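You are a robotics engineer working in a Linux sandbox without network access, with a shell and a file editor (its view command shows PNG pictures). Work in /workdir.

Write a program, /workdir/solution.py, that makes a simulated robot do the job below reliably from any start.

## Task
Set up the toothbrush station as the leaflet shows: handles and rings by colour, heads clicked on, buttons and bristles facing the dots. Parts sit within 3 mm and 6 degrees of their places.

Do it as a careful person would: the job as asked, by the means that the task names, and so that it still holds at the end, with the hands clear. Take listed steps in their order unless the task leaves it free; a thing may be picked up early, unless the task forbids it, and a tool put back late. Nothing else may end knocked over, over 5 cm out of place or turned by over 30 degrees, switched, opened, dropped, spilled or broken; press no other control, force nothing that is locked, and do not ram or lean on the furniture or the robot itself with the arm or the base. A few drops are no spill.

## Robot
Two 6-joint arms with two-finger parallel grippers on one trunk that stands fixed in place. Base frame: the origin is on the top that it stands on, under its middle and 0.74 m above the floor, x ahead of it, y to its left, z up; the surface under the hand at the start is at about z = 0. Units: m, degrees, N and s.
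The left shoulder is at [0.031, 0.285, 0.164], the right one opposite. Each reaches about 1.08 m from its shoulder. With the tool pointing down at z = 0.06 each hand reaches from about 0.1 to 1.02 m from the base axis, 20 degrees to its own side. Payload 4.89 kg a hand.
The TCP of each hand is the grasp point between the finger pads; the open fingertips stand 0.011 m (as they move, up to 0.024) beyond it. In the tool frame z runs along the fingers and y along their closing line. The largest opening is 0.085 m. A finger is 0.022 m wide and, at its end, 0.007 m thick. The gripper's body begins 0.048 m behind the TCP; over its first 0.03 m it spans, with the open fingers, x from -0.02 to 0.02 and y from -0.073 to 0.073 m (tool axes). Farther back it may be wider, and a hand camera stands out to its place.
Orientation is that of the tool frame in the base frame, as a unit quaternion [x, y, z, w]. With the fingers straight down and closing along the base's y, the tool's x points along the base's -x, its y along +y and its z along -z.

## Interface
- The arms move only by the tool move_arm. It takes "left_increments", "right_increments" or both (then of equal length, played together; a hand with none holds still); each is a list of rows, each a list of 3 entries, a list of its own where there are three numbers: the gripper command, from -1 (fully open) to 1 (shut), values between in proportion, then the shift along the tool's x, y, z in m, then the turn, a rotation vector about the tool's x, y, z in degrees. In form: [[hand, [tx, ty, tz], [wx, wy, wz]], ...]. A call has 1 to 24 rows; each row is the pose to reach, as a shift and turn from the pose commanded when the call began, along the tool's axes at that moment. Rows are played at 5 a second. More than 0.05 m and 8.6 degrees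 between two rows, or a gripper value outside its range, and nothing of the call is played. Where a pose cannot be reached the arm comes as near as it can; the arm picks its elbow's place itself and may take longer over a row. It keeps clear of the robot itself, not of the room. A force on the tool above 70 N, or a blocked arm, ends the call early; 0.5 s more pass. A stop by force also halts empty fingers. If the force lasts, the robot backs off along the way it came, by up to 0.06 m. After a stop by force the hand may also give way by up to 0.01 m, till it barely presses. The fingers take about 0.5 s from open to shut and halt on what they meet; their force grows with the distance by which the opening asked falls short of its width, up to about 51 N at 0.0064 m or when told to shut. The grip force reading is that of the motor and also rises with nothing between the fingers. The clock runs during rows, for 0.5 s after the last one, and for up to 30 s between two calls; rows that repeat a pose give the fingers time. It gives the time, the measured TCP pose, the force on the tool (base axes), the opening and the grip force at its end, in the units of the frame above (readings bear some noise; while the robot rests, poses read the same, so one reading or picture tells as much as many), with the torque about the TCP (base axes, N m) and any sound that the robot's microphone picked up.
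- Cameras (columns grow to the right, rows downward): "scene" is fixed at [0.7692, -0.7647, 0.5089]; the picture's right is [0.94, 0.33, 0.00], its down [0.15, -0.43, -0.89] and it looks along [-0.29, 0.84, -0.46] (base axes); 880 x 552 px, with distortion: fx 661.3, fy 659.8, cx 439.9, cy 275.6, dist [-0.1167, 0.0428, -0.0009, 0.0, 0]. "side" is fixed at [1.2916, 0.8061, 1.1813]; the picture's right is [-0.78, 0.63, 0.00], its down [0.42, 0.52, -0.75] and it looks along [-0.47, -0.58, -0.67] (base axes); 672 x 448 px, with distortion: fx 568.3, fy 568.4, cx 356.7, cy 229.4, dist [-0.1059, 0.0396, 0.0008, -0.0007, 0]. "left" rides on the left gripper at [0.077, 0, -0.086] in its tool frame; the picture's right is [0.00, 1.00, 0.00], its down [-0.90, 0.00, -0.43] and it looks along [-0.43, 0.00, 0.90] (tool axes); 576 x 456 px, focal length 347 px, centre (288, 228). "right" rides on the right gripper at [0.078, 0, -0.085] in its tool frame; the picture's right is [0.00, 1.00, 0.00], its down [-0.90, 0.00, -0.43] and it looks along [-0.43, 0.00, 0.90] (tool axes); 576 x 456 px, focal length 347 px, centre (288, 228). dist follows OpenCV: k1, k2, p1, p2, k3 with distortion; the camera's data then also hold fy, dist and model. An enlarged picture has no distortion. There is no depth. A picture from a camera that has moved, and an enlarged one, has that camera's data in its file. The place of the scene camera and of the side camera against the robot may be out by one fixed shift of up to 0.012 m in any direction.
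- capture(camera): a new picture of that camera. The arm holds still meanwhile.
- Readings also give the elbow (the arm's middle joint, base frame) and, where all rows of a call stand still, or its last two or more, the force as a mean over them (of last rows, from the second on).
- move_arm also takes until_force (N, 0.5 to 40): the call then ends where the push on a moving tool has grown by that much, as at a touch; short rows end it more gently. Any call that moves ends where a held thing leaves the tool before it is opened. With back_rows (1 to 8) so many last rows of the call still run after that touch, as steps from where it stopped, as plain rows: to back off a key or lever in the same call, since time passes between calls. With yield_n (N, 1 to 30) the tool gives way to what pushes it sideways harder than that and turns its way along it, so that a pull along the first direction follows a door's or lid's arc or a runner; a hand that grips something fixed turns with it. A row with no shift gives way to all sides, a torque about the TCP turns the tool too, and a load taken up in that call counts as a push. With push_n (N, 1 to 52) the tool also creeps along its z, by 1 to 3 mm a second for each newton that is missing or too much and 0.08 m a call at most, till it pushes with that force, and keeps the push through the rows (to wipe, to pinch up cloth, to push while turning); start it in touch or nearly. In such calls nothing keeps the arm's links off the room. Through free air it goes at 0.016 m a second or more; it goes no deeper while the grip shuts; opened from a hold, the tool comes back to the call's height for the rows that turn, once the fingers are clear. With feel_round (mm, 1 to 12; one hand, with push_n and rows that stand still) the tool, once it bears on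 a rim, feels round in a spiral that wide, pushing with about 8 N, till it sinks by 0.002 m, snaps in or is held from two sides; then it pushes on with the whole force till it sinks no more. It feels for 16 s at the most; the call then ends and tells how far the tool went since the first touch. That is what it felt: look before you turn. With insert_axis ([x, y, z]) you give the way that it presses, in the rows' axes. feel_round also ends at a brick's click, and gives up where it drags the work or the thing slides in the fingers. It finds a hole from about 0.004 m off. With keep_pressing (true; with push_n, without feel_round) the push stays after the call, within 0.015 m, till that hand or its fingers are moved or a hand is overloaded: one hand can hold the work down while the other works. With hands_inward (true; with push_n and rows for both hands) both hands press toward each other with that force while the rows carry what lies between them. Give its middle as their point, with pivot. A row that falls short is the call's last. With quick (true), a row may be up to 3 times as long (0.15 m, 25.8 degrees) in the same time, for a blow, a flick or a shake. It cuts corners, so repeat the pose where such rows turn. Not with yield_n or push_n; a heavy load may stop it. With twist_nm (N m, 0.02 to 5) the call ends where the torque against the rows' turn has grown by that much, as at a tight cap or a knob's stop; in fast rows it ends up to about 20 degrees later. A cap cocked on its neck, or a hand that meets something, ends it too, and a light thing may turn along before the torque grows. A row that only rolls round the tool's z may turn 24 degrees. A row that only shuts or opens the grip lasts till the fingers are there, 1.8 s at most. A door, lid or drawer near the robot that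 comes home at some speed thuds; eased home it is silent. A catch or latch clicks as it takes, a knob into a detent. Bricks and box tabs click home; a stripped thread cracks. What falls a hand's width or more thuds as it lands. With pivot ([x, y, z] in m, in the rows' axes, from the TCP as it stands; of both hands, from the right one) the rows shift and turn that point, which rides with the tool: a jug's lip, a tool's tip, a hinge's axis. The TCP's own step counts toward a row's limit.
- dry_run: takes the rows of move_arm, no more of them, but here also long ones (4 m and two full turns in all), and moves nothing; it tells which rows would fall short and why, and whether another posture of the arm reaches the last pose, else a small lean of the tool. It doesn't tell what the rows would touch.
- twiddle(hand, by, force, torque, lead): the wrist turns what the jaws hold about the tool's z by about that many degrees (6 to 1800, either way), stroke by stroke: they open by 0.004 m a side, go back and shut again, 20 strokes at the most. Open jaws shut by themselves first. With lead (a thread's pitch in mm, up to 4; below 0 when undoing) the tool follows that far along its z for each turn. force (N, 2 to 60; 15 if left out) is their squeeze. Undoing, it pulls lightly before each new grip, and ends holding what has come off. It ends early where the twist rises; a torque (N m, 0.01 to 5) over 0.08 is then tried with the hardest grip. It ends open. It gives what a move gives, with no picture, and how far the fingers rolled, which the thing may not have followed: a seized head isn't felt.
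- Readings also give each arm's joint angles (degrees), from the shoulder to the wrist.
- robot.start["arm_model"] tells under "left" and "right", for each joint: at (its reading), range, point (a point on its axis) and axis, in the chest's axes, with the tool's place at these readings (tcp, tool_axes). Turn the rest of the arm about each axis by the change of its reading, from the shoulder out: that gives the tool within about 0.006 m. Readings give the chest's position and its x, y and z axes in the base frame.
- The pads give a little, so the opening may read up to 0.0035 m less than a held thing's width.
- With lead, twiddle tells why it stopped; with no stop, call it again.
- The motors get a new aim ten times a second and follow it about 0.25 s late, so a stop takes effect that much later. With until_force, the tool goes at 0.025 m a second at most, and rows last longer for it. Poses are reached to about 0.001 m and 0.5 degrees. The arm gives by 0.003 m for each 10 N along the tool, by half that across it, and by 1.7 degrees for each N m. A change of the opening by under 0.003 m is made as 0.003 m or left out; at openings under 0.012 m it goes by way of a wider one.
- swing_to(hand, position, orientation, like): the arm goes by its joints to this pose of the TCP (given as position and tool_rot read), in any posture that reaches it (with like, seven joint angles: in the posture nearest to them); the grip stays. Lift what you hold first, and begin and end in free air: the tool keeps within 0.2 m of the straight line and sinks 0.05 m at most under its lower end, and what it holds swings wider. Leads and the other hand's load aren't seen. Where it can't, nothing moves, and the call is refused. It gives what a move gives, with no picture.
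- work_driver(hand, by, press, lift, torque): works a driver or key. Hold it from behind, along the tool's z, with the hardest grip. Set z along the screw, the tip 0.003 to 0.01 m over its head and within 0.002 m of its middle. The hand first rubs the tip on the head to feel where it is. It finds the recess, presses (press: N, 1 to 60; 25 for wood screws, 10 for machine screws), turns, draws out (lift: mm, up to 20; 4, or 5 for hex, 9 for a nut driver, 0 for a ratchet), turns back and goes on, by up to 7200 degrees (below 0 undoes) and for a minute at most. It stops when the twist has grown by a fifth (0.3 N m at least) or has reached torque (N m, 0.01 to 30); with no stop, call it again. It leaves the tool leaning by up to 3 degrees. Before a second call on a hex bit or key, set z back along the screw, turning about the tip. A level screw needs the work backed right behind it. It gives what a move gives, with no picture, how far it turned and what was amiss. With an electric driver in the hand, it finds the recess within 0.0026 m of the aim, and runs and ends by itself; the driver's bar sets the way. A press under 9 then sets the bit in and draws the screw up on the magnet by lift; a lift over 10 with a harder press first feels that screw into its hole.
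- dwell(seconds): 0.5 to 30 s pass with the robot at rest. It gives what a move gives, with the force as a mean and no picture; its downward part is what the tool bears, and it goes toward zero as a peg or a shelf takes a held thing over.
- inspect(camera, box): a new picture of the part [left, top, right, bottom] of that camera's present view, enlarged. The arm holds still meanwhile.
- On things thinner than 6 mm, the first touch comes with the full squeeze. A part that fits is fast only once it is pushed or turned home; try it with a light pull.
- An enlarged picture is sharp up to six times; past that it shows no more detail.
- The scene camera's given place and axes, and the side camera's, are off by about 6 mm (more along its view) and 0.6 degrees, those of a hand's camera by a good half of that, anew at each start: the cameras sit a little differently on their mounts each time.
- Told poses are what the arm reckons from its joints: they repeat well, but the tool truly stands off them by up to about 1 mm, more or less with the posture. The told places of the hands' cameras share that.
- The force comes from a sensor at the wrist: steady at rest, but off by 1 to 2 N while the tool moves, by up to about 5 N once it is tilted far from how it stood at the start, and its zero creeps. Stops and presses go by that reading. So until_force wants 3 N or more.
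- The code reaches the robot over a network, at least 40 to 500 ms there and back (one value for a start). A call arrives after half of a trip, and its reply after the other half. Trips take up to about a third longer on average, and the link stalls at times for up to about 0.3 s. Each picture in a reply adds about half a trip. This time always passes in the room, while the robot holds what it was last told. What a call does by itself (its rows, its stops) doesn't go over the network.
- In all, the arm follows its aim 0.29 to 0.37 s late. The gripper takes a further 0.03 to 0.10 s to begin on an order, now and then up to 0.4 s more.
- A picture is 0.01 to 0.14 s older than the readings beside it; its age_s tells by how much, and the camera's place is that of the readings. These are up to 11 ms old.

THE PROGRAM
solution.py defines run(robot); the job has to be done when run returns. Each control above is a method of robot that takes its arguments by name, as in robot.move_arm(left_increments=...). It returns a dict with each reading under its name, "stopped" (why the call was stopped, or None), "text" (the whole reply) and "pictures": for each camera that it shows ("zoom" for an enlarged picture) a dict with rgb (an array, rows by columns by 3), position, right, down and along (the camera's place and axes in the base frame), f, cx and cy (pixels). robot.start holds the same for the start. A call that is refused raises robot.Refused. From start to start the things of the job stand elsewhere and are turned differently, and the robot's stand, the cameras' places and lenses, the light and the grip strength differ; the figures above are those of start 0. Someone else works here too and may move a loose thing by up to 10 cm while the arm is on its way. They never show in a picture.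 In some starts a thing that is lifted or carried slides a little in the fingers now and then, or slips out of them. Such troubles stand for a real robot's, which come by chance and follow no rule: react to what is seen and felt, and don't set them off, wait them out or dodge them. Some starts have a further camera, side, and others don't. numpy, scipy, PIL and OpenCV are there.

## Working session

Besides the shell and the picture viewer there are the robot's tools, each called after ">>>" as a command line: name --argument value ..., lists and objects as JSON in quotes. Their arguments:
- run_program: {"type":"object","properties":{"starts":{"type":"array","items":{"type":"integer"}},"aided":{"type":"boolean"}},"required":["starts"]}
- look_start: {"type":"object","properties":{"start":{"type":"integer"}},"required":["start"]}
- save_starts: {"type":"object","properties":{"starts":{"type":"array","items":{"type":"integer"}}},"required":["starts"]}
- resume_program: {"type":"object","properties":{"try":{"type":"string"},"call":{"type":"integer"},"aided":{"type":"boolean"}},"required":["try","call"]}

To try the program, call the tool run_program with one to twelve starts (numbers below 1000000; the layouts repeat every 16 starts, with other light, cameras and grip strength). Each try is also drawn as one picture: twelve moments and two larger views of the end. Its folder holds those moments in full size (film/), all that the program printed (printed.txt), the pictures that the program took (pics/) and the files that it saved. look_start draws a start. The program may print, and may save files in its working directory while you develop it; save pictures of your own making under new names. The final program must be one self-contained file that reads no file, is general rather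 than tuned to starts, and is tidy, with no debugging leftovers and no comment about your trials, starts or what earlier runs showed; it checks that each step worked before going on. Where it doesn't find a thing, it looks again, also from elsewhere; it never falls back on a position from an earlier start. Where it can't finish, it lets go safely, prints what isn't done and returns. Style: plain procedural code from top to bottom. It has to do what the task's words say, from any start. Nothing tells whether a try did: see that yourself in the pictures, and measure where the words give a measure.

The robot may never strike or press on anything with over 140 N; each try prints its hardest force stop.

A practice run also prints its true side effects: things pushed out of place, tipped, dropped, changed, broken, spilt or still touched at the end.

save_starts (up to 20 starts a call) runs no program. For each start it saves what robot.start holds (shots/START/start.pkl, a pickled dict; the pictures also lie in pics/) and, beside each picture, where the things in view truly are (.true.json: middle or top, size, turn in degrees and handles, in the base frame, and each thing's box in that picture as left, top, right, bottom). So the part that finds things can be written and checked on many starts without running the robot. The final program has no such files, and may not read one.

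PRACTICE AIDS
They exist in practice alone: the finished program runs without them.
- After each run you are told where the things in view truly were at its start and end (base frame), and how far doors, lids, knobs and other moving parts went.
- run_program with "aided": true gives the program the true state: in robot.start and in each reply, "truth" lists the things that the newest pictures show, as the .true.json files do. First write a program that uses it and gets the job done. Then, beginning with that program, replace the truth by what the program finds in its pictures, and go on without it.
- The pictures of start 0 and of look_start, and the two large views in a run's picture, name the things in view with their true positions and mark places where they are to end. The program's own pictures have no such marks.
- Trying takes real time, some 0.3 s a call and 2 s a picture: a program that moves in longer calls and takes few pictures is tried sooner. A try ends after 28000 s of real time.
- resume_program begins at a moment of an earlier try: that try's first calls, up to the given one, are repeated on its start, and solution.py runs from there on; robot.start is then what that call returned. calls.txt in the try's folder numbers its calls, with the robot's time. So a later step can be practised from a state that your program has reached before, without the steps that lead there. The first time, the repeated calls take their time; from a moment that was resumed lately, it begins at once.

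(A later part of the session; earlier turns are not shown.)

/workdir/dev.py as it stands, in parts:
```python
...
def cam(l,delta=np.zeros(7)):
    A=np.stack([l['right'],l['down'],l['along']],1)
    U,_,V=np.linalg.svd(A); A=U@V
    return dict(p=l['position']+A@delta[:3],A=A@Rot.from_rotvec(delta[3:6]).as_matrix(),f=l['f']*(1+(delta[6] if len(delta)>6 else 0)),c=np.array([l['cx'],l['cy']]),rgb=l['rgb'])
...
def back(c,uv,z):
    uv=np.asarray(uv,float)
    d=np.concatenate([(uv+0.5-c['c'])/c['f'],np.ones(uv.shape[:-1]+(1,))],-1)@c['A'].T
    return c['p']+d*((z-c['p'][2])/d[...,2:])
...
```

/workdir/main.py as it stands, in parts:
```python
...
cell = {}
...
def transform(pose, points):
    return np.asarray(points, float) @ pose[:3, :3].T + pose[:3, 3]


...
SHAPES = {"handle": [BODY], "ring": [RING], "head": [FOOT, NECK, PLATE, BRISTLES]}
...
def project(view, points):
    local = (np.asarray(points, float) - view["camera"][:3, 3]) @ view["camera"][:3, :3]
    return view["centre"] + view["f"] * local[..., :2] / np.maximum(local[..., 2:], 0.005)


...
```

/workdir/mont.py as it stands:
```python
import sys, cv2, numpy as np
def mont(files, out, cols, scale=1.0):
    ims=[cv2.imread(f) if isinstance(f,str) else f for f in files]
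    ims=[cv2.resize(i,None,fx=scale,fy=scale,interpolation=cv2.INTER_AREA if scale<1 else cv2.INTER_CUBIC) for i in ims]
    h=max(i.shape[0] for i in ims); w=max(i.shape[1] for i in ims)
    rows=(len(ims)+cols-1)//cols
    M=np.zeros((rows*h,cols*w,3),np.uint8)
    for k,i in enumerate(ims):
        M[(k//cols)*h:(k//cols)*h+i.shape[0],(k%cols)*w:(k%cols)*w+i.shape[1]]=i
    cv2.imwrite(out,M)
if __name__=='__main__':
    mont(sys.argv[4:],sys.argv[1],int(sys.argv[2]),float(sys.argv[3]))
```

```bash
                               * 350 / view["f"] for view, index, pixel, _ in sightings] + [x[:6] * 0.02])

    start = np.r_[np.zeros(6), stand[:2, 3] * 1000, yaw_of(stand) * 5]
    best = least_squares(misses, least_squares(misses, start).x, loss="soft_l1", f_scale=0.2)
    if np.median(np.abs(best.fun)) > 0.5:
        return False
    arm["mount"], cell["stand"] = mount(best.x), pose(best.x)

    deck = transform(cell["stand"], [(x, y, 0) for x in (-0.028, 0.024) for y in (-0.115, -0.06, 0, 0.06, 0.115)])
    whites = np.vstack([sample(image_of(view), project(dict(view, camera=view["tool"] @ arm["mount"]), deck))
                        / view["gain"] for view in views])
    whites = whites[(whites.max(1) < 0.97) & (whites.min(1) > 0.35)]
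    if len(whites) > 3:
        arm["gain"] = np.clip(np.median(whites.mean(1, keepdims=True) / whites, 0), 0.85, 1.15).astype(np.float32)

    tints = [[tint for _, i, _, tint in sightings if i == index] for index in range(4)]
    if not all(tints):
        return False
    hues = cv2.cvtColor(np.float32([[np.mean(tint, 0) for tint in tints]]), cv2.COLOR_RGB2HSV)[0, :, 0]
    order = linear_sum_assignment([[abs(wrap(hue - c[0])) for c in COLOURS.values()] for hue in hues])[1]
    cell["colours"] = [list(COLOURS)[k] for k in order]
    return True


# ---------------------------------------------------------------- finding parts

def spot_parts(views, kind, colour):
    """Poses of the loose parts of this kind and colour that the pictures show, the best first."""
    found = []
    for view in views:
        mask = (colour_map(view, colour) > 0.5).astype(np.uint8) & (1 - paint(view, fingers(view)))
        if kind != "handle":
            mask &= board_mask(view) & (1 - paint(view, [transform(cell["stand"], STAND * (1.1, 1.03, 1))]))
        count, _, stats, middles = cv2.connectedComponentsWithStats(mask)
        for k in range(1, count):
            base = PEG_Z if kind == "ring" else BOARD_Z
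            x, y, _ = backproject(view, middles[k], base + HEIGHT[kind] * 0.5)
            pose = upright((x, y, base), yaw_of(cell["stand"]))
            area = paint(view, [transform(pose, piece) for piece in SHAPES[kind]]).sum()
            if not (0.3 < x < 0.72 and -0.55 < y < 0.4 and 0.35 * area < stats[k, cv2.CC_STAT_AREA] < 2 * area):
                continue
            pose, _ = fit(views, kind, colour, pose, (10, 10, 0, 0, 0, 0), 0.01)
            found.append((overlap(views, kind, colour, pose), pose))
    poses = []
    for score, pose in sorted(found, key=lambda entry: -entry[0]):
        if score > 0.35 and all(norm(pose[:2, 3] - other[:2, 3]) > 0.014 for other in poses):
            poses.append(pose)
    return poses


def survey(hand, kind, colours):
    views = []
    for y in {"handle": (-0.27, -0.38), "ring": (-0.16, -0.02), "head": (0.08, 0.2)}[kind]:
        travel(hand, downward((0.46, y, 0.33)))
        views.append(look(hand))
    return {colour: spot_parts(views, kind, colour) for colour in colours}


def extent(kind, pose):
    return transform(pose, np.vstack(SHAPES[kind] + [SHAFT] * (kind == "handle")))


def button_yaw(hand, colour, pose, sunk):
    """Look round an upright handle until its button shows; returns its pose with x toward the button."""
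    facing = yaw_of(pose)
    for bearing in facing + np.array([0, 90, -90, 180, 45, -45]):
        for _ in range(2):
            stand_off(hand, transform(pose, (0, 0, 0.075)), bearing, 28)
            view = look(hand, extent("handle", pose), 0.012)
            pose, quality = fit([view], "handle", colour, pose, (5, 5, 0, 0.3, 0.3, 0), 0.008, sunk)
            if quality < 0.4:
                break
            eye = view["camera"][:3, 3] - pose[:3, 3]
            seen_from = np.degrees(np.arctan2(eye[1], eye[0]))
            turns = seen_from - yaw_of(pose) + np.arange(-70, 71, 2)
            face = BUTTON[48:].mean(0) + (BUTTON[48:] - BUTTON[48:].mean(0)) * 0.7
            pale = (1 - colour_map(view, colour)) * ramp(image_of(view).min(2), 0.1, 0.2)
            scores = [sample(pale, project(view, transform(pose @ upright((0, 0, 0), turn), face))).mean()
                      for turn in turns]
            if max(scores) < 0.75:
                break
            guess = pose @ upright((0, 0, 0), np.mean(turns[np.array(scores) > max(scores) - 0.05]))
            turned, quality = fit([view], "button", colour, guess, (0, 0, 1, 0, 0, 10), 0.002)
            if quality < 0.4:
                break
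            pose = raised(turned, pose[2, 3])
            if abs(wrap(yaw_of(pose) - seen_from)) < 25:
                return pose
            bearing = yaw_of(pose)
    return None


# ---------------------------------------------------------------- picking and placing

def pick(hand, kind, colour, pose, turn):
    """Grip an upright part from above; returns its pose in the tool's frame, or None."""
    def grip_pose():
        return downward(pose[:3, 3] + (0, 0, GRIP_AT[kind]), yaw_of(pose) + turn)

    cell[hand]["grip"] = 1 - 2 * OPENING[kind] / 0.085
    travel(hand, raised(grip_pose(), pose[2, 3] + HEIGHT[kind] + TIP + 0.015))
    view = look(hand, extent(kind, pose))
    pose, quality = fit([view], kind, colour, pose, (5, 5, 0, 0, 0, 10 * (kind == "head")), 0.006,
                        0.013 * (kind == "handle"))
    if quality < 0.5:
        return None
    move(hand, raised(grip_pose(), cell[hand]["aim"][2, 3]))
    if not move(hand, grip_pose(), step=0.005, until_force=6):
        return None
    settle(hand, grip_pose())
    if abs(set_opening(hand, 0) - WIDTH[kind]) > 0.003:
        return None
    held = inv(tool_pose(hand)) @ pose
    held[1, 3] = 0
    return held


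def check_hold(hand, kind, colour, held):
    view = look(hand, extent(kind, tool_pose(hand) @ held), 0.012)
    pose, quality = fit([view], kind, colour, view["tool"] @ held, (2, 2, 2, 3, 3, 0), 0.006)
    return inv(view["tool"]) @ pose, quality


def carry(hand, goal, held, clear):
    return travel(hand, goal, clear + held[2, 3], 0.02)


def place_handle(hand, index, pose):
    colour = cell["colours"][index]
    pose = button_yaw(hand, colour, pose, 0.013)
    if pose is None:
        return False
    turn = min((90, -90), key=lambda t: wrist_turn(hand, downward(pose[:3, 3], yaw_of(pose) + t)))
    held = pick(hand, "handle", colour, pose, turn)
    if held is None:
        return False
    move(hand, shifted(cell[hand]["aim"], (0, 0, 0.04)), step=0.01)
    check_hold(hand, "handle", colour, held)
    carry(hand, raised(socket_pose(cell["stand"], index), RIM_Z + 0.012) @ inv(held), held, 0.19)
    stand = stand_from_dots([look(hand)], cell["stand"], 0.005)
    if stand is not None:
        cell["stand"] = stand
    check_hold(hand, "handle", colour, held)
    goal = socket_pose(cell["stand"], index) @ inv(held)
    move(hand, shifted(goal, (0, 0, 0.022)))
    settle(hand, goal)
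    move(hand, shifted(cell[hand]["aim"], (0, 0, -0.026)), step=0.002, until_force=5)
    depth = tool_pose(hand)[2, 3] - goal[2, 3]
    set_opening(hand, OPENING["handle"])
    cell["handles"][index] = button_yaw(hand, colour, socket_pose(cell["stand"], index), 0.019)
    return abs(depth) < 0.003


def find_seat(hand, index):
    colour, pose = cell["colours"][index], cell["handles"][index]
    view = look(hand, extent("handle", pose), 0.012)
    return fit([view], "handle", colour, pose, (3, 3, 0, 0.3, 0.3, 0), 0.004, 0.019)


def place_ring(hand, index, pose):
    colour = cell["colours"][index]
    held = pick(hand, "ring", colour, pose, 90)
    if held is None:
        return False
    move(hand, shifted(cell[hand]["aim"], (0, 0, 0.04)), step=0.01)
    check_hold(hand, "ring", colour, held)
    handle = cell["handles"][index]
    carry(hand, shifted(handle @ frame((0, 0, 0.166)) @ inv(held), 0.035 * heading(yaw_of(handle) + 90)), held, 0.2)
    handle, _ = find_seat(hand, index)
    check_hold(hand, "ring", colour, held)
    goal = upright(transform(handle, (0, 0, SHOULDER)), yaw_of(cell["stand"])) @ inv(held)
    move(hand, shifted(goal, (0, 0, 0.035)), shifted(goal, (0, 0, 0.014)), step=0.01)
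    settle(hand, goal)
    move(hand, shifted(cell[hand]["aim"], (0, 0, -0.017)), step=0.002, until_force=4)
    depth = tool_pose(hand)[2, 3] - goal[2, 3]
    set_opening(hand, OPENING["ring"])
    return abs(depth) < 0.003


def place_head(hand, index, pose):
    held = pick(hand, "head", "white", pose, 0)
    if held is None:
        return False
    move(hand, shifted(cell[hand]["aim"], (0, 0, 0.04)), step=0.01)
    check_hold(hand, "head", "white", held)
    handle = cell["handles"][index]
    carry(hand, shifted(handle @ frame((0, 0, 0.161)) @ inv(held), 0.035 * heading(yaw_of(handle))), held, 0.25)
    handle, _ = find_seat(hand, index)
    check_hold(hand, "head", "white", held)
    goal = upright(transform(handle, (0, 0, COLLAR_TOP)), yaw_of(cell["stand"])) @ inv(held)
    move(hand, shifted(goal, (0, 0, 0.028)), shifted(goal, (0, 0, 0.022)), step=0.01)
    settle(hand, goal)
    move(hand, shifted(cell[hand]["aim"], (0, 0, -0.018)), step=0.002, until_force=4)
    depth = tool_pose(hand)[2, 3] - goal[2, 3]
    snapped = False
    if depth < 0.015:
        for _ in range(14):
            play(hand, [shifted(cell[hand]["aim"], (0, 0, -d)) for d in (0.0015, 0.003)])
            snapped = "snap" in cell["reply"]["text"]
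            if snapped or cell["reply"][hand + "_contact_force"][2] > 55:
                break
        play(hand, [raised(cell[hand]["aim"], tool_pose(hand)[2, 3] - 0.001)] * 2)
    set_opening(hand, OPENING["head"])
    return snapped


def run(robot):
    cell.update(robot=robot, reply=robot.start, handles={})
    for hand in OTHER:
        picture = robot.start["pictures"][hand]
        mount = inv(tool_pose(hand)) @ camera_pose(picture)
        cell[hand] = {"aim": tool_pose(hand), "grip": -1.0, "picture": picture, "told_mount": mount,
                      "mount": mount, "gain": np.ones(3, np.float32)}
    for hand in ("left", "right"):
        park(OTHER[hand])
        print("calibrated", calibrate(hand), cell["colours"])
    found = survey("right", "handle", COLOURS)
    for index, colour in enumerate(cell["colours"]):
        print("HANDLE", colour, place_handle("right", index, found[colour][0]))
    found = survey("right", "ring", COLOURS)
    for index, colour in enumerate(cell["colours"]):
        print("RING", colour, place_ring("right", index, found[colour][0]))
    park("right")
    found = survey("left", "head", ["white"])["white"]
    for index in range(4):
        print("HEAD", index, place_head("left", index, found[index]))
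    park("left")
E
cat > debug.py <<'E'


# ======== practice-only logging ========
import pickle as _pk, time as _time, traceback as _tb
_log = open("dbg.txt", "w")
_fits, _views, _ims = [], [], []
def _p(*a):
    print(*a, file=_log, flush=True)
def _ps(T):
    return "[%.1f %.1f %.1f] yaw %.1f tilt %.1f" % (*(T[:3, 3] * 1e3), yaw_of(T), tilt_of(T))
_make_view, _fit, _play, _run = make_view, fit, play, run
def make_view(hand, picture):
    v = _make_view(hand, picture); v["id"] = len(_views); v["truth"] = cell.get("_truth"); _views.append(v)
    if len(_views) > 12: _views[-12]["maps"].clear()
    return v
def _truth_near(view, kind, T):
    name = {"handle": "toothbrush handle", "button": "toothbrush handle", "ring": "marker ring", "head": "brush head"}[kind]
    mid = transform(T, (0.002 * (kind == "head"), 0, HEIGHT.get(kind, 0.151) / 2))
    ts = [t for t in (view.get("truth") or []) if t["name"] == name]
    if not ts: return ""
    t = min(ts, key=lambda t: norm(np.array(t["centre"]) - mid))
    return "| est-true %s dyaw %.1f truetilt %s" % (np.round((mid - t["centre"]) * 1e3, 1), wrap(yaw_of(T) - t["yaw"] + 90), t["tilt"])
def fit(views, kind, colour, pose, slack, *a, **k):
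    T, q = _fit(views, kind, colour, pose, slack, *a, **k)
    import sys
    who = sys._getframe(1).f_code.co_name
    _fits.append((who, [v["id"] for v in views], kind, colour, pose, slack, a, k, T, q))
    D = inv(pose) @ T
    if q > 0.3 or not who.startswith("spot"):
        _p("  fit#%d %s v%s %s %s q=%.2f %s d=%s r=%s %s" % (len(_fits) - 1, who, [v["id"] for v in views], kind, colour, q, _ps(T), np.round(D[:3, 3] * 1e3, 1), np.round(turn_of(D), 1), _truth_near(views[-1], kind, T)))
    return T, q
def play(hand, poses, **o):
    ok = _play(hand, poses, **o)
    r = cell["reply"]
    extra = [l[:170] for l in r["text"].split("\n") if not l.startswith(("left_", "right_", "chest", "time", "left joints", "right joints"))]
    _p("  t%.0f %s %s F%s w%.1f %s %s" % (r["time"], hand[0], np.round(np.array(r[hand + "_position"]) * 1e3, 1), r[hand + "_contact_force"], r[hand + "_width"] * 1e3, o or "", extra or ""))
    return ok
def _trace(name):
    f = globals()[name]
    def g(*a, **k):
        _p(">", name, *[x for x in a if isinstance(x, (str, int))])
        out = f(*a, **k)
        _p("<", name, _ps(out) if isinstance(out, np.ndarray) and out.shape == (4, 4) else out if isinstance(out, (bool, str, float, np.bool_, type(None))) else "")
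        return out
    globals()[name] = g
for _n in list(globals()):
    if _n.startswith(("place_", "calibrate", "pick", "find_stand", "survey", "seek", "right_", "put_", "check_")) and callable(globals()[_n]): _trace(_n)
class _Spy:
    def __init__(s, r): s.r = r
    def __getattr__(s, n):
        f = getattr(s.r, n)
        if n not in ("capture", "inspect"): return f
        def g(**k):
            out = f(**k); cell["_truth"] = out.get("truth"); return out
        return g
def run(robot):
    try:
        _run(_Spy(robot))
    finally:
        for h in OTHER:
            if h in cell:
                D = inv(cell[h]["told_mount"]) @ cell[h]["mount"]; _p("mount", h, np.round(D[:3, 3] * 1e3, 2), np.round(turn_of(D), 2), cell[h]["gain"])
        _p("cpu", _time.process_time())
        for v in _views:
            v["maps"] = {}; v["rgb"] = cv2.imencode(".jpg", v["rgb"], [cv2.IMWRITE_JPEG_QUALITY, 97, cv2.IMWRITE_JPEG_SAMPLING_FACTOR, cv2.IMWRITE_JPEG_SAMPLING_FACTOR_444])[1]
        _pk.dump((_views, _fits, {k: v for k, v in cell.items() if k in ("stand", "colours")}), open("dbg.pkl", "wb"))
E
cat > build.sh <<'E'
cat /workdir/main.py /workdir/debug.py > /workdir/solution.py && python3 -m py_compile /workdir/solution.py
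E
sh build.sh; python3 - <<'E'
import pickle, numpy as np, main as m
from numpy.linalg import inv
for s in range(16):
    d=pickle.load(open(f'shots/{s}/start.pkl','rb')); m.cell['reply']=d
    for hand in ('left','right'):
        pic=d['pictures'][hand]; mount=inv(m.tool_pose(hand))@m.camera_pose(pic)
        m.cell[hand]={'told_mount':mount,'mount':mount,'gain':np.ones(3,np.float32)}
        v=m.make_view(hand,pic); st=m.spot_stand(v)
        if st is not None: print(s,hand,np.round(st[:3,3],4),round(m.yaw_of(st),1))
        if hand=='right' and st is not None:
            m.cell['stand']=st
            for c in m.COLOURS: print('    ',c,[np.round(p[:2,3],3) for p in m.spot_parts([v],'handle',c)],[np.round(p[:2,3],3) for p in m.spot_parts([v],'ring',c)])
E
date
```

```text
1 right [ 0.53   -0.1115  0.024 ] -0.3
     teal [array([ 0.541, -0.401])] [array([ 0.392, -0.14 ])]
     pink [array([ 0.43 , -0.399])] [array([ 0.392, -0.029])]
     yellow [array([ 0.541, -0.326])] [array([ 0.391, -0.196])]
     purple [array([ 0.429, -0.324])] [array([ 0.392, -0.084])]
3 left [ 0.5331 -0.124   0.024 ] 0.6
3 right [ 0.5345 -0.1207  0.024 ] 0.8
     teal [array([ 0.551, -0.41 ])] [array([ 0.396, -0.151])]
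     pink [array([ 0.439, -0.41 ])] [array([ 0.395, -0.041])]
     yellow [array([ 0.546, -0.334])] [array([ 0.397, -0.207])]
     purple [array([ 0.438, -0.336])] [array([ 0.396, -0.096])]
4 left [ 0.5274 -0.0543  0.024 ] 0.8
8 left [ 0.536  -0.1141  0.024 ] 2.5
8 right [ 0.5341 -0.1096  0.024 ] 3.4
     teal [array([ 0.563, -0.403])] [array([ 0.394, -0.146])]
     pink [array([ 0.449, -0.408])] []
     yellow [array([ 0.558, -0.326])] [array([ 0.397, -0.202])]
     purple [array([ 0.444, -0.332])] [array([ 0.391, -0.089])]
9 right [ 0.5113 -0.1233  0.024 ] 0.9
     teal [array([ 0.528, -0.412])] [array([ 0.373, -0.154])]
     pink [array([ 0.417, -0.412])] []
     yellow [array([ 0.524, -0.336])] [array([ 0.374, -0.209])]
     purple [array([ 0.415, -0.338])] [array([ 0.373, -0.098])]
10 right [ 0.534  -0.0561  0.024 ] 2.8
     teal [array([ 0.561, -0.343])] [array([ 0.398, -0.09 ])]
     pink [array([ 0.45 , -0.347])] []
     yellow [array([ 0.557, -0.267])] [array([ 0.401, -0.146])]
     purple [array([ 0.446, -0.271])] [array([ 0.396, -0.036])]
12 left [ 0.5219 -0.1019  0.024 ] -1.2
14 left [ 0.5333 -0.0828  0.024 ] 0.7
15 right [ 0.5381 -0.1055  0.024 ] 0.9
     teal [array([ 0.553, -0.401])] [array([ 0.401, -0.138])]
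     pink [array([ 0.44 , -0.402])] []
     yellow [array([ 0.551, -0.324])] [array([ 0.401, -0.195])]
     purple [] [array([ 0.401, -0.081])]
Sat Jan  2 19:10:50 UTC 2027
```

```bash
cd /workdir; sh build.sh; ls
```

```text
__pycache__
build.sh
debug.py
delta0.npy
dev.py
lib.py
m1.png
m2.png
main.py
mont.py
ov.py
pics
runs
shots
solution.py
start0
```

>>> run_program --starts '[1]' --aided true

```text
start 1: the program ran to its end; ended at 520 s after 308 calls; force stops 0; side effects: brush station leaflet is still touched; picture: runs/009_start1/film.png
truly, at the start (base frame, m): charging stand middle [0.536, -0.113, 0.025], turned 90.0 degrees; toothbrush handle middle [0.54, -0.403, 0.084], turned 115.0 degrees; marker ring middle [0.391, -0.142, 0.018], turned 90.0 degrees; toothbrush handle middle [0.43, -0.403, 0.084], turned 50.0 degrees; marker ring middle [0.391, -0.03, 0.018], turned 90.0 degrees; toothbrush handle middle [0.54, -0.328, 0.084], turned 90.0 degrees; marker ring middle [0.391, -0.198, 0.018], turned 90.0 degrees; toothbrush handle middle [0.43, -0.328, 0.084], turned 145.0 degrees; marker ring middle [0.391, -0.086, 0.018], turned 90.0 degrees; brush head middle [0.559, 0.087, 0.047], turned 90.0 degrees; brush head middle [0.559, 0.162, 0.047], turned 90.0 degrees; brush head middle [0.459, 0.087, 0.047], turned 90.0 degrees; brush head middle [0.459, 0.162, 0.047], turned 90.0 degrees; blue work board middle [0.506, -0.113, 0.01], turned 90.0 degrees; leaflet middle [0.208, -0.156, 0.133], turned 92.0 degrees; blue pyjama top middle [0.291, -0.592, 0.036], its own corners (two of the hem, then the upper outer ends) [[0.296, -0.671, 0.005], [0.286, -0.599, 0.005], [0.389, -0.543, 0.005], [0.214, -0.647, 0.005]],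 the middle of its top edge [0.312, -0.508, 0.009], 20% lying open
truly, at the end (base frame, m): charging stand middle [0.544, -0.115, 0.025], turned 91.0 degrees; toothbrush handle middle [0.541, -0.204, 0.1], turned 92.0 degrees; marker ring middle [0.541, -0.204, 0.153], turned 91.0 degrees; toothbrush handle middle [0.541, -0.144, 0.1], turned 93.0 degrees; marker ring middle [0.541, -0.144, 0.153], turned 91.0 degrees; toothbrush handle middle [0.539, -0.085, 0.1], turned 91.0 degrees; marker ring middle [0.539, -0.085, 0.153], turned 87.0 degrees; toothbrush handle middle [0.537, -0.024, 0.1], turned 90.0 degrees; marker ring middle [0.538, -0.024, 0.153], turned 91.0 degrees; brush head middle [0.539, -0.024, 0.196], turned 90.0 degrees; brush head middle [0.541, -0.085, 0.196], turned 90.0 degrees; brush head middle [0.543, -0.204, 0.196], turned 90.0 degrees; brush head middle [0.543, -0.144, 0.196], turned 90.0 degrees; peg middle [0.425, 0.4, 0.008], turned 80.0 degrees; blue pyjama top middle [0.291, -0.592, 0.036], its own corners (two of the hem, then the upper outer ends) [[0.296, -0.671, 0.005], [0.286, -0.599, 0.005], [0.389, -0.543, 0.005], [0.214, -0.647, 0.005]], the middle of its top edge [0.312, -0.508, 0.009], 20% lying open; peg tray middle [0.31, 0.41, 0.015], turned 90.0 degrees
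calibrated True ['teal', 'pink', 'yellow', 'purple']
calibrated True ['teal', 'pink', 'yellow', 'purple']
HANDLE teal True
HANDLE pink True
HANDLE yellow True
HANDLE purple True
RING teal True
RING pink True
RING yellow True
RING purple True
HEAD 0 True
HEAD 1 True
HEAD 2 True
HEAD 3 True
```

```bash
cd /workdir; grep -v "^  t" runs/009_start1/dbg.txt | grep -v spot_parts | cut -c1-210 | head -150
```

```text
> calibrate left
> find_stand left
< find_stand [539.9 -119.5 24.0] yaw 1.0 tilt 0.0
< calibrate True
> calibrate right
> find_stand right
< find_stand [537.0 -111.2 24.0] yaw 0.8 tilt 0.0
< calibrate True
> survey right handle
< survey 
> place_handle right 0
  fit#8 button_yaw v[16] handle teal q=0.98 [553.3 -404.8 8.0] yaw 0.7 tilt 0.2 d=[0.1 1.2 0. ] r=[-0.2  0.   0. ] | est-true [ 0.3  0.4 -0.5] dyaw -25.3 truetilt 0
  fit#9 button_yaw v[16] button teal q=0.73 [553.3 -404.8 9.6] yaw 24.6 tilt 0.2 d=[-0.  -0.   1.6] r=[-0.   0.   0.2] | est-true [0.3 0.4 1.1] dyaw -1.4 truetilt 0
> pick right handle teal -90
  fit#10 pick v[17] handle teal q=0.76 [552.6 -406.5 8.0] yaw 24.6 tilt 0.2 d=[-1.3 -1.2  0. ] r=[-0. -0. -0.] | est-true [-0.4 -1.2 -0.5] dyaw -1.4 truetilt 0
< pick [-0.1 0.0 107.7] yaw 90.0 tilt 179.7
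> check_hold right handle teal
  fit#11 check_hold v[18] handle teal q=0.93 [551.5 -405.3 46.7] yaw 24.6 tilt 0.7 d=[-0.3  1.2 -1.1] r=[ 0.7 -0.6 -0. ] | est-true [-0.8 -1.2 -0.8] dyaw -1.4 truetilt 0
< check_hold 
> check_hold right handle teal
  fit#12 check_hold v[20] handle teal q=0.91 [539.5 -203.3 53.3] yaw 0.6 tilt 1.3 d=[-0.3  1.4 -0.6] r=[ 0.9 -0.8  0. ] | est-true [-1.4 -0.8 -1.3] dyaw -1.4 truetilt 1
< check_hold 
  fit#13 button_yaw v[21] handle teal q=0.97 [539.3 -204.3 24.0] yaw 0.8 tilt 0.3 d=[0.1 0.8 0. ] r=[-0.3  0.   0. ] | est-true [-0.7  0.1 -0.5] dyaw -1.2 truetilt 0
  fit#14 button_yaw v[21] button teal q=0.71 [539.3 -204.3 24.5] yaw 1.7 tilt 0.3 d=[ 0.  -0.   0.5] r=[-0.  -0.  -7.9] | est-true [-0.7  0.1 -0. ] dyaw -0.3 truetilt 0
< place_handle True
> place_handle right 1
  fit#15 button_yaw v[22] handle pink q=0.96 [443.5 -406.5 8.0] yaw 0.7 tilt 0.2 d=[ 1.5 -0.2  0. ] r=[-0.2 -0.   0. ] | est-true [ 0.5 -0.2 -0.5] dyaw 39.7 truetilt 0
  fit#16 button_yaw v[22] button pink q=0.50 [443.5 -406.5 8.0] yaw -39.8 tilt 0.2 d=[ 0. -0.  0.] r=[ 0.   0.  27.2] | est-true [ 0.5 -0.2 -0.5] dyaw -0.8 truetilt 0
  fit#17 button_yaw v[23] handle pink q=1.00 [443.5 -406.7 8.0] yaw -39.8 tilt 0.3 d=[ 0.1 -0.2  0. ] r=[-0.1  0.   0. ] | est-true [ 0.6 -0.3 -0.5] dyaw -0.8 truetilt 0
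  fit#18 button_yaw v[23] button pink q=0.71 [443.5 -406.7 9.1] yaw -39.5 tilt 0.3 d=[-0.  -0.   1.1] r=[-0.  -0.  -0.3] | est-true [ 0.6 -0.3  0.6] dyaw -0.5 truetilt 0
> pick right handle pink 90
  fit#19 pick v[24] handle pink q=0.89 [443.2 -408.0 8.0] yaw -39.5 tilt 0.3 d=[ 0.6 -1.1  0. ] r=[ 0. -0.  0.] | est-true [ 0.3 -1.6 -0.5] dyaw -0.5 truetilt 0
< pick [0.0 0.0 107.3] yaw -90.1 tilt 179.7
> check_hold right handle pink
  fit#20 check_hold v[25] handle pink q=0.86 [443.2 -406.4 47.9] yaw -39.4 tilt 1.3 d=[-0.7  0.9 -0.1] r=[-0.3  1.2  0. ] | est-true [ 0.8 -0.8 -0.6] dyaw -0.4 truetilt 1
< check_hold 
> check_hold right handle pink
  fit#21 check_hold v[27] handle pink q=0.88 [538.6 -144.4 53.5] yaw 0.7 tilt 0.6 d=[ 0.7  0.5 -0.5] r=[-0.8  0.3  0. ] | est-true [1.1 0.3 1. ] dyaw -2.3 truetilt 0
< check_hold 
  fit#22 button_yaw v[28] handle pink q=1.00 [539.5 -144.2 24.0] yaw 0.9 tilt 0.3 d=[0.4 1.2 0. ] r=[-0.3  0.   0. ] | est-true [-0.4  0.1 -0.5] dyaw -2.1 truetilt 0
  fit#23 button_yaw v[28] button pink q=0.72 [539.5 -144.2 25.0] yaw 3.1 tilt 0.3 d=[0. 0. 1.] r=[-0.   0.   0.7] | est-true [-0.4  0.1  0.5] dyaw 0.1 truetilt 0
< place_handle True
> place_handle right 2
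  fit#24 button_yaw v[29] handle yellow q=1.00 [552.2 -329.7 8.0] yaw 0.7 tilt 0.2 d=[1.2 0.6 0. ] r=[-0.2  0.   0. ] | est-true [ 0.2  0.6 -0.5] dyaw -0.3 truetilt 0
  fit#25 button_yaw v[29] button yellow q=0.72 [552.2 -329.7 8.8] yaw 0.8 tilt 0.2 d=[0.  0.  0.8] r=[ 0.   0.  -0.6] | est-true [0.2 0.6 0.3] dyaw -0.2 truetilt 0
> pick right handle yellow -90
  fit#26 pick v[30] handle yellow q=0.95 [550.9 -330.7 8.0] yaw 0.8 tilt 0.2 d=[-1.3 -1.  -0. ] r=[-0.  0.  0.] | est-true [-1.1 -0.4 -0.5] dyaw -0.2 truetilt 0
< pick [1.0 0.0 108.1] yaw 90.2 tilt 179.8
> check_hold right handle yellow
  fit#27 check_hold v[31] handle yellow q=0.94 [550.8 -329.6 47.4] yaw 0.8 tilt 0.8 d=[ 0.2  0.4 -0.2] r=[ 0.5 -0.8 -0. ] | est-true [-1.2 -0.9 -0.1] dyaw -0.2 truetilt 0
< check_hold 
> check_hold right handle yellow
  fit#28 check_hold v[33] handle yellow q=0.93 [537.9 -85.4 53.2] yaw 0.8 tilt 1.2 d=[0.1 0.5 0.1] r=[ 1. -1.  0.] | est-true [-1.3 -1.4 -0.3] dyaw -0.2 truetilt 0
< check_hold 
  fit#29 button_yaw v[34] handle yellow q=1.00 [537.7 -84.4 24.0] yaw 0.7 tilt 0.2 d=[0.8 0.8 0. ] r=[-0.2  0.  -0. ] | est-true [-0.3 -0.1 -0.5] dyaw -0.3 truetilt 0
  fit#30 button_yaw v[34] button yellow q=0.71 [537.7 -84.4 24.2] yaw 0.9 tilt 0.2 d=[ 0.  -0.   0.2] r=[ 0.  -0.  -8.5] | est-true [-0.3 -0.1 -0.3] dyaw -0.1 truetilt 0
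< place_handle True
> place_handle right 3
  fit#31 button_yaw v[35] handle purple q=0.89 [442.1 -331.2 8.0] yaw 0.7 tilt 0.1 d=[0.3 0.6 0. ] r=[-0.1  0.   0. ] | est-true [ 0.1 -0.  -0.5] dyaw -55.3 truetilt 0
  fit#32 button_yaw v[35] button purple q=0.68 [442.1 -331.2 8.7] yaw 53.7 tilt 0.1 d=[0.  0.  0.7] r=[  0.    0.  -16.2] | est-true [ 0.1 -0.   0.2] dyaw -2.3 truetilt 0
  fit#33 button_yaw v[36] handle purple q=0.93 [441.9 -331.7 8.0] yaw 53.7 tilt 0.3 d=[-0.6 -0.2  0. ] r=[-0.2  0.  -0. ] | est-true [-0.3 -0.4 -0.5] dyaw -2.3 truetilt 0
  fit#34 button_yaw v[36] button purple q=0.74 [441.9 -331.7 8.7] yaw 55.6 tilt 0.3 d=[-0.   0.   0.7] r=[-0.   0.  -0.1] | est-true [-0.3 -0.4  0.2] dyaw -0.4 truetilt 0
> pick right handle purple -90
  fit#35 pick v[37] handle purple q=0.84 [442.5 -333.0 8.0] yaw 55.6 tilt 0.3 d=[-0.7 -1.2  0. ] r=[ 0.  0. -0.] | est-true [ 0.3 -1.6 -0.5] dyaw -0.4 truetilt 0
< pick [-0.4 0.0 107.8] yaw 90.2 tilt 179.6
> check_hold right handle purple
  fit#36 check_hold v[38] handle purple q=0.94 [441.2 -332.1 46.9] yaw 55.6 tilt 1.1 d=[ 0.3  1.2 -0.7] r=[ 0.8 -1.   0. ] | est-true [ 0.  -1.5 -0.6] dyaw -0.4 truetilt 1
< check_hold 
> check_hold right handle purple
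  fit#37 check_hold v[40] handle purple q=0.89 [537.2 -24.4 52.9] yaw 0.6 tilt 1.1 d=[-0.6  1.7 -1.2] r=[ 0.9 -0.5 -0. ] | est-true [-0.7 -0.5  1.4] dyaw 0.6 truetilt 1
< check_hold 
  fit#38 button_yaw v[41] handle purple q=0.99 [537.0 -24.2 24.0] yaw 0.5 tilt 0.2 d=[0.8 1.1 0. ] r=[-0.2  0.  -0. ] | est-true [-0.   0.  -0.5] dyaw 0.5 truetilt 0
  fit#39 button_yaw v[41] button purple q=0.72 [537.0 -24.2 24.3] yaw 0.3 tilt 0.2 d=[0.  0.  0.3] r=[ 0.  -0.   0.5] | est-true [-0.   0.  -0.2] dyaw 0.3 truetilt 0
< place_handle True
> survey right ring
< survey 
> place_ring right 0
> pick right ring teal 90
  fit#51 pick v[44] ring teal q=0.97 [399.8 -146.0 14.0] yaw 0.5 tilt 0.0 d=[ 1.1 -0.   0. ] r=[0. 0. 0.] | est-true [ 0.8 -0.   0. ] dyaw -0.5 truetilt 0
< pick [0.0 0.0 25.0] yaw -90.2 tilt 179.7
> check_hold right ring teal
  fit#52 check_hold v[45] ring teal q=0.87 [400.0 -146.2 53.8] yaw 0.5 tilt 0.4 d=[ 0.9  0.  -0.2] r=[ 0.4  0.1 -0. ] | est-true [ 1.  -0.2 -0.2] dyaw -0.5 truetilt 0
< check_hold 
  fit#53 find_seat v[46] handle teal q=0.75 [540.0 -205.1 24.0] yaw 1.7 tilt 0.3 d=[ 0.7 -0.8  0. ] r=[ 0.  -0.1  0. ] | est-true [-0.1 -0.7 -0.5] dyaw -0.3 truetilt 0
> check_hold right ring teal
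  fit#54 check_hold v[47] ring teal q=0.89 [538.9 -167.9 190.3] yaw 2.0 tilt 0.2 d=[ 0.9  0.  -0.2] r=[ 0.2 -0.2 -0. ] | est-true [0.9 0.1 0.3] dyaw -0.0 truetilt 0
< check_hold 
< place_ring True
> place_ring right 1
> pick right ring pink 90
  fit#55 pick v[48] ring pink q=0.93 [398.0 -34.5 14.0] yaw 0.5 tilt 0.0 d=[ 0.8 -0.5  0. ] r=[0. 0. 0.] | est-true [ 1.  -0.5  0. ] dyaw -0.5 truetilt 0
< pick [-0.4 0.0 25.8] yaw -90.1 tilt 179.9
> check_hold right ring pink
  fit#56 check_hold v[49] ring pink q=0.85 [399.2 -33.5 53.9] yaw 0.5 tilt 0.6 d=[ 0.9  0.3 -0.2] r=[0.5 0.2 0. ] | est-true [ 1.2 -0.5 -0.1] dyaw -0.5 truetilt 0
< check_hold 
  fit#57 find_seat v[50] handle pink q=0.87 [539.8 -144.3 24.0] yaw 3.1 tilt 0.2 d=[ 0.2 -0.   0. ] r=[0.1 0.1 0. ] | est-true [-0.1 -0.  -0.5] dyaw 0.1 truetilt 0
> check_hold right ring pink
  fit#58 check_hold v[51] ring pink q=0.87 [538.5 -108.3 189.8] yaw 2.9 tilt 0.2 d=[ 0.9  0.2 -0.2] r=[ 0.4 -0.2 -0. ] | est-true [ 0.4 -0.3 -0.2] dyaw -0.1 truetilt 1
< check_hold 
< place_ring True
> place_ring right 2
> pick right ring yellow 90
  fit#59 pick v[52] ring yellow q=0.95 [400.3 -202.1 14.0] yaw 0.5 tilt 0.0 d=[1.1 0.1 0. ] r=[0. 0. 0.] | est-true [ 0.3 -0.1  0. ] dyaw -0.5 truetilt 0
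< pick [0.1 0.0 26.0] yaw -89.9 tilt 179.9
> check_hold right ring yellow
  fit#60 check_hold v[53] ring yellow q=0.90 [401.2 -202.6 53.6] yaw 0.5 tilt 0.6 d=[ 0.9 -0.5 -0.2] r=[0.6 0.  0. ] | est-true [ 1.2 -0.7 -0.4] dyaw 3.5 truetilt 0
< check_hold 
  fit#61 find_seat v[54] handle yellow q=0.72 [538.7 -84.9 24.0] yaw 0.9 tilt 0.2 d=[ 1.  -0.5  0. ] r=[ 0.  -0.1 -0. ] | est-true [ 0.6 -0.6 -0.5] dyaw -0.1 truetilt 0
> check_hold right ring yellow
  fit#62 check_hold v[55] ring yellow q=0.86 [539.0 -49.7 190.0] yaw 0.5 tilt 0.5 d=[ 0.9 -0.5 -0.2] r=[ 0.5 -0.1 -0. ] | est-true [ 1.   0.2 -0. ] dyaw 3.5 truetilt 0
< check_hold 
< place_ring True
> place_ring right 3
> pick right ring purple 90
  fit#63 pick v[56] ring purple q=0.92 [398.8 -90.2 14.0] yaw 0.5 tilt 0.0 d=[ 0.9 -0.2  0. ] r=[0. 0. 0.] | est-true [ 0.8 -0.2  0. ] dyaw -0.5 truetilt 0
< pick [-0.2 0.0 25.4] yaw -89.9 tilt 179.9
> check_hold right ring purple
  fit#64 check_hold v[57] ring purple q=0.87 [399.7 -90.1 54.0] yaw 0.5 tilt 0.3 d=[ 0.9  0.2 -0.1] r=[ 0.3 -0.   0. ] | est-true [ 0.7 -0.2  0. ] dyaw -0.5 truetilt 0
< check_hold 
  fit#65 find_seat v[58] handle purple q=0.77 [537.7 -24.3 24.0] yaw 0.3 tilt 0.2 d=[ 0.7 -0.1  0. ] r=[ 0.  -0.1 -0. ] | est-true [ 0.6 -0.1 -0.5] dyaw 0.3 truetilt 0
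> check_hold right ring purple
  fit#66 check_hold v[59] ring purple q=0.88 [538.2 11.2 190.2] yaw 0.0 tilt 0.4 d=[ 0.9  0.3 -0.1] r=[ 0.6 -0.3  0. ] | est-true [1.2 0.2 0.2] dyaw -1.0 truetilt 0
< check_hold 
< place_ring True
> survey left head
< survey 
> place_head left 0
> pick left head white 0
  fit#77 pick v[62] head white q=0.82 [460.8 83.6 8.0] yaw 1.6 tilt 0.0 d=[0.3 0.3 0. ] r=[0.  0.  1.1] | est-true [ 0.8 -0.3 -0.5] dyaw 0.6 truetilt 0
< pick [0.7 0.0 77.6] yaw 180.0 tilt 179.7
> check_hold left head white
  fit#78 check_hold v[63] head white q=0.76 [460.8 84.2 48.8] yaw 1.6 tilt 0.5 d=[ 0.2 -0.2  0. ] r=[-0.  -0.5 -0. ] | est-true [0.4 0.2 0.3] dyaw 0.6 truetilt 0
< check_hold 
  fit#79 find_seat v[64] handle teal q=0.70 [540.4 -204.0 24.0] yaw 1.7 tilt 0.1 d=[1.2 0.2 0. ] r=[0.4 0.  0. ] | est-true [ 0.5 -0.2 -0.5] dyaw -0.3 truetilt 0
> check_hold left head white
  fit#80 check_hold v[65] head white q=0.37 [573.9 -202.1 186.8] yaw 1.6 tilt 0.6 d=[-0.1 -0.2  0.7] r=[-0.3 -0.1  0. ] | est-true [-0.3  0.3  1.3] dyaw 0.6 truetilt 0
< check_hold 
< place_head True
> place_head left 1
> pick left head white 0
  fit#81 pick v[66] head white q=0.82 [459.3 158.7 8.0] yaw 1.7 tilt 0.0 d=[0.3 0.5 0. ] r=[0.  0.  1.2] | est-true [ 0.3 -0.3 -0.5] dyaw 0.7 truetilt 0
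< pick [-0.2 0.0 78.8] yaw -179.8 tilt 179.7
> check_hold left head white
  fit#82 check_hold v[67] head white q=0.71 [459.1 159.2 49.1] yaw 1.7 tilt 0.9 d=[ 0.2 -0.3  0.6] r=[-0.1 -0.9 -0. ] | est-true [-0.5  0.3  0.6] dyaw 0.7 truetilt 0
< check_hold 
  fit#83 find_seat v[68] handle pink q=0.72 [540.1 -145.0 24.0] yaw 3.1 tilt 0.3 d=[ 0.5 -0.8 -0. ] r=[-0.1  0.   0. ] | est-true [ 0.1 -0.5 -0.5] dyaw 0.1 truetilt 0
> check_hold left head white
  fit#84 check_hold v[69] head white q=0.38 [574.1 -141.8 186.7] yaw 2.7 tilt 0.7 d=[ 0.  -0.3  0.8] r=[-0.4 -0.3  0. ] | est-true [-0.   0.8  1.2] dyaw 0.7 truetilt 0
< check_hold 
< place_head True
```

View /workdir/runs/009_start1/film.png

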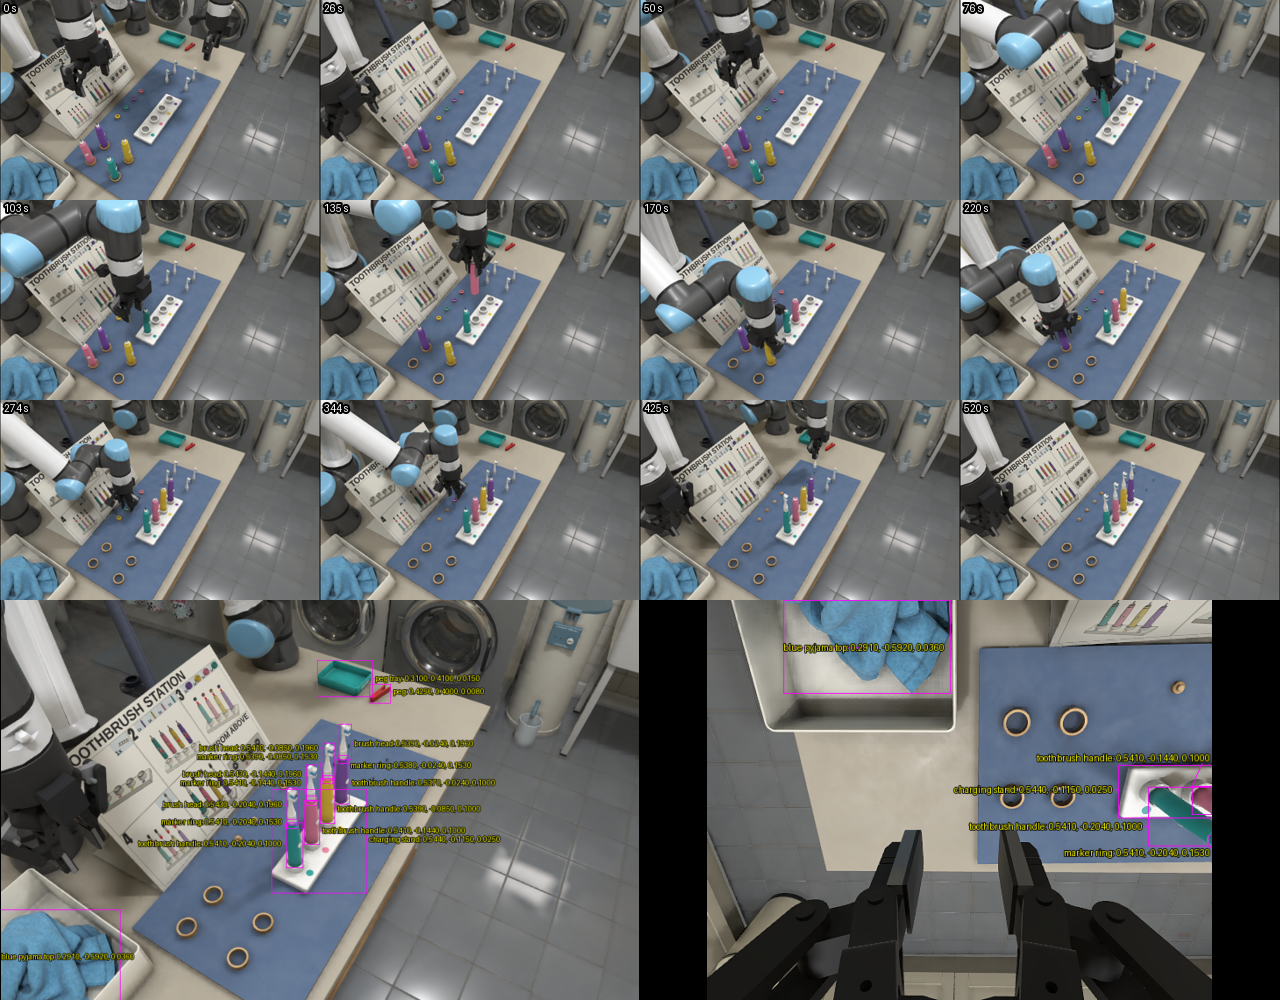

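```bash
cd /workdir; cat > an.py <<'E'
import pickle, numpy as np, cv2, sys
import main as m
from mont import mont
def load(run):
    import glob
    d=glob.glob(f'runs/{run:03d}_*')[0]
    V,F,C=pickle.load(open(d+'/dbg.pkl','rb'))
    for v in V: v['rgb']=cv2.imdecode(v['rgb'],1)
    m.cell.update(C)
    return V,F,C
def bgr(v): return np.ascontiguousarray(v['rgb'][...,::-1])
def draw(v,kind,T,col=(0,0,255),im=None):
    im=bgr(v) if im is None else im
    pieces={'button':[m.BUTTON],'handle':[m.BODY,m.COLLAR,m.SHAFT]}.get(kind) or m.SHAPES[kind]
    for p in pieces:
        h=cv2.convexHull(m.project(v,m.transform(T,p)).astype(np.float32))
        cv2.polylines(im,[np.round(h*16).astype(np.int32)],True,col,1,cv2.LINE_AA,4)
    return im
def label(im,t):
    cv2.putText(im,t,(4,18),0,0.6,(0,0,0),3); cv2.putText(im,t,(4,18),0,0.6,(255,255,255),1); return im
def show_fits(run,ids,out='m1.png',cols=4,scale=0.75):
    V,F,C=load(run); ims=[]
    for i in ids:
        who,vs,kind,colour,p0,slack,a,k,T,q=F[i]
        for j in vs: ims.append(label(draw(V[j],kind,T),f'#{i} v{j} {who} {kind} q={q:.2f}'))
    mont(ims,out,cols,scale)
def show_views(run,ids,out='m1.png',cols=4,scale=0.75):
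    V,F,C=load(run); mont([label(bgr(V[j]),f'v{j}') for j in ids],out,cols,scale)
E
python3 - <<'E'
from an import *
V,F,C=load(9)
last={}
for v in V:
    for t in v['truth'] or []:
        if t['name'] in('leaflet','blue work board','charging stand'):
            k=(t['centre'],t['yaw'],t['tilt'])
            if last.get(t['name'])!=k: print(v['id'],t['name'],k); last[t['name']]=k
import json
from dev import cam,back,proj
j=json.load(open('runs/002_start5/pics/004_zoom.json')); j={k:np.array(v) if isinstance(v,list) else v for k,v in j.items()}; j['rgb']=0
c=cam(j)
print('bottom',back(c,[[257,543],[753,330]],0.0)); print('top',back(c,[[26,183]],0.265))
E
head -12 runs/009_start1/dbg.txt | cut -c1-200; tail -4 runs/009_start1/dbg.txt; python3 mont.py m1.png 2 0.9 runs/009_start1/pics/000_side.png shots/8/pics/000_side.png $(ls runs/009_start1/film/* | head -2); ls runs/009_start1/film/
```

```text
0 charging stand ([0.544, -0.115, 0.025], 91.0, 0)
0 blue work board ([0.514, -0.115, 0.01], 91.0, 0)
0 leaflet ([0.241, -0.174, 0.136], 96.0, 2)
1 leaflet ([0.241, -0.173, 0.136], 96.0, 2)
2 leaflet ([0.242, -0.173, 0.136], 96.0, 2)
3 leaflet ([0.243, -0.173, 0.136], 96.0, 2)
4 leaflet ([0.243, -0.173, 0.136], 95.0, 2)
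6 leaflet ([0.243, -0.172, 0.136], 95.0, 2)
7 leaflet ([0.243, -0.17, 0.133], 94.0, 0)
62 leaflet ([0.246, -0.169, 0.133], 93.0, 0)
67 blue work board ([0.515, -0.115, 0.01], 91.0, 0)
bottom [[ 3.06695612e-01 -3.10174782e-01  0.00000000e+00]
 [ 3.04103430e-01  1.12006613e-01 -1.11022302e-16]]
top [[ 0.15474741 -0.31258097  0.265     ]]
  t2 r [ 439.5 -480.4  340.1] F[-0.3, 0.1, -0.9] w85.3  ['the right upper arm leant on something, up to 21 N']
> calibrate left
> find_stand left
  t4 l [469.8 -80.2 339.5] F[0.5, 0.5, 0.0] w85.3  ['the right upper arm leant on something, up to 7 N']
< find_stand [539.9 -119.5 24.0] yaw 1.0 tilt 0.0
  t8 l [ 540.2 -123.4  280.6] F[-0.3, 0.1, 0.3] w85.3  ['the right upper arm leant on something, up to 6 N']
  t10 l [505.  -84.3 249.3] F[0.0, 0.1, 0.4] w85.3  ['the right upper arm leant on something, up to 6 N']
  t14 l [ 576.7 -119.8  220.4] F[0.1, 0.2, 0.2] w85.3  
  t16 l [ 476.9 -119.6  320.3] F[0.7, 0.2, 0.1] w85.3  
  t19 l [ 547.6 -111.5  250. ] F[-0.3, 0.2, 0.5] w85.3  
  t21 l [ 540.3 -180.8  279.5] F[0.5, 0.3, -0.1] w85.3  
< calibrate True
  t520 l [440.1 399.9 341.3] F[0.2, -0.4, 0.4] w29.6  
mount left [ 0.95 -0.64  7.51] [ 0.19  0.35 -0.03] [1.031204   0.98773074 0.98279196]
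mount right [-0.48  1.79 -4.29] [ 0.09 -0.41  0.09] [1.0000577  1.0062836  0.99394256]
cpu 7.200462899
00_0s.png
01_26s.png
02_50s.png
03_76s.png
04_103s.png
05_135s.png
06_170s.png
07_220s.png
08_274s.png
09_344s.png
10_425s.png
11_520s.png
```

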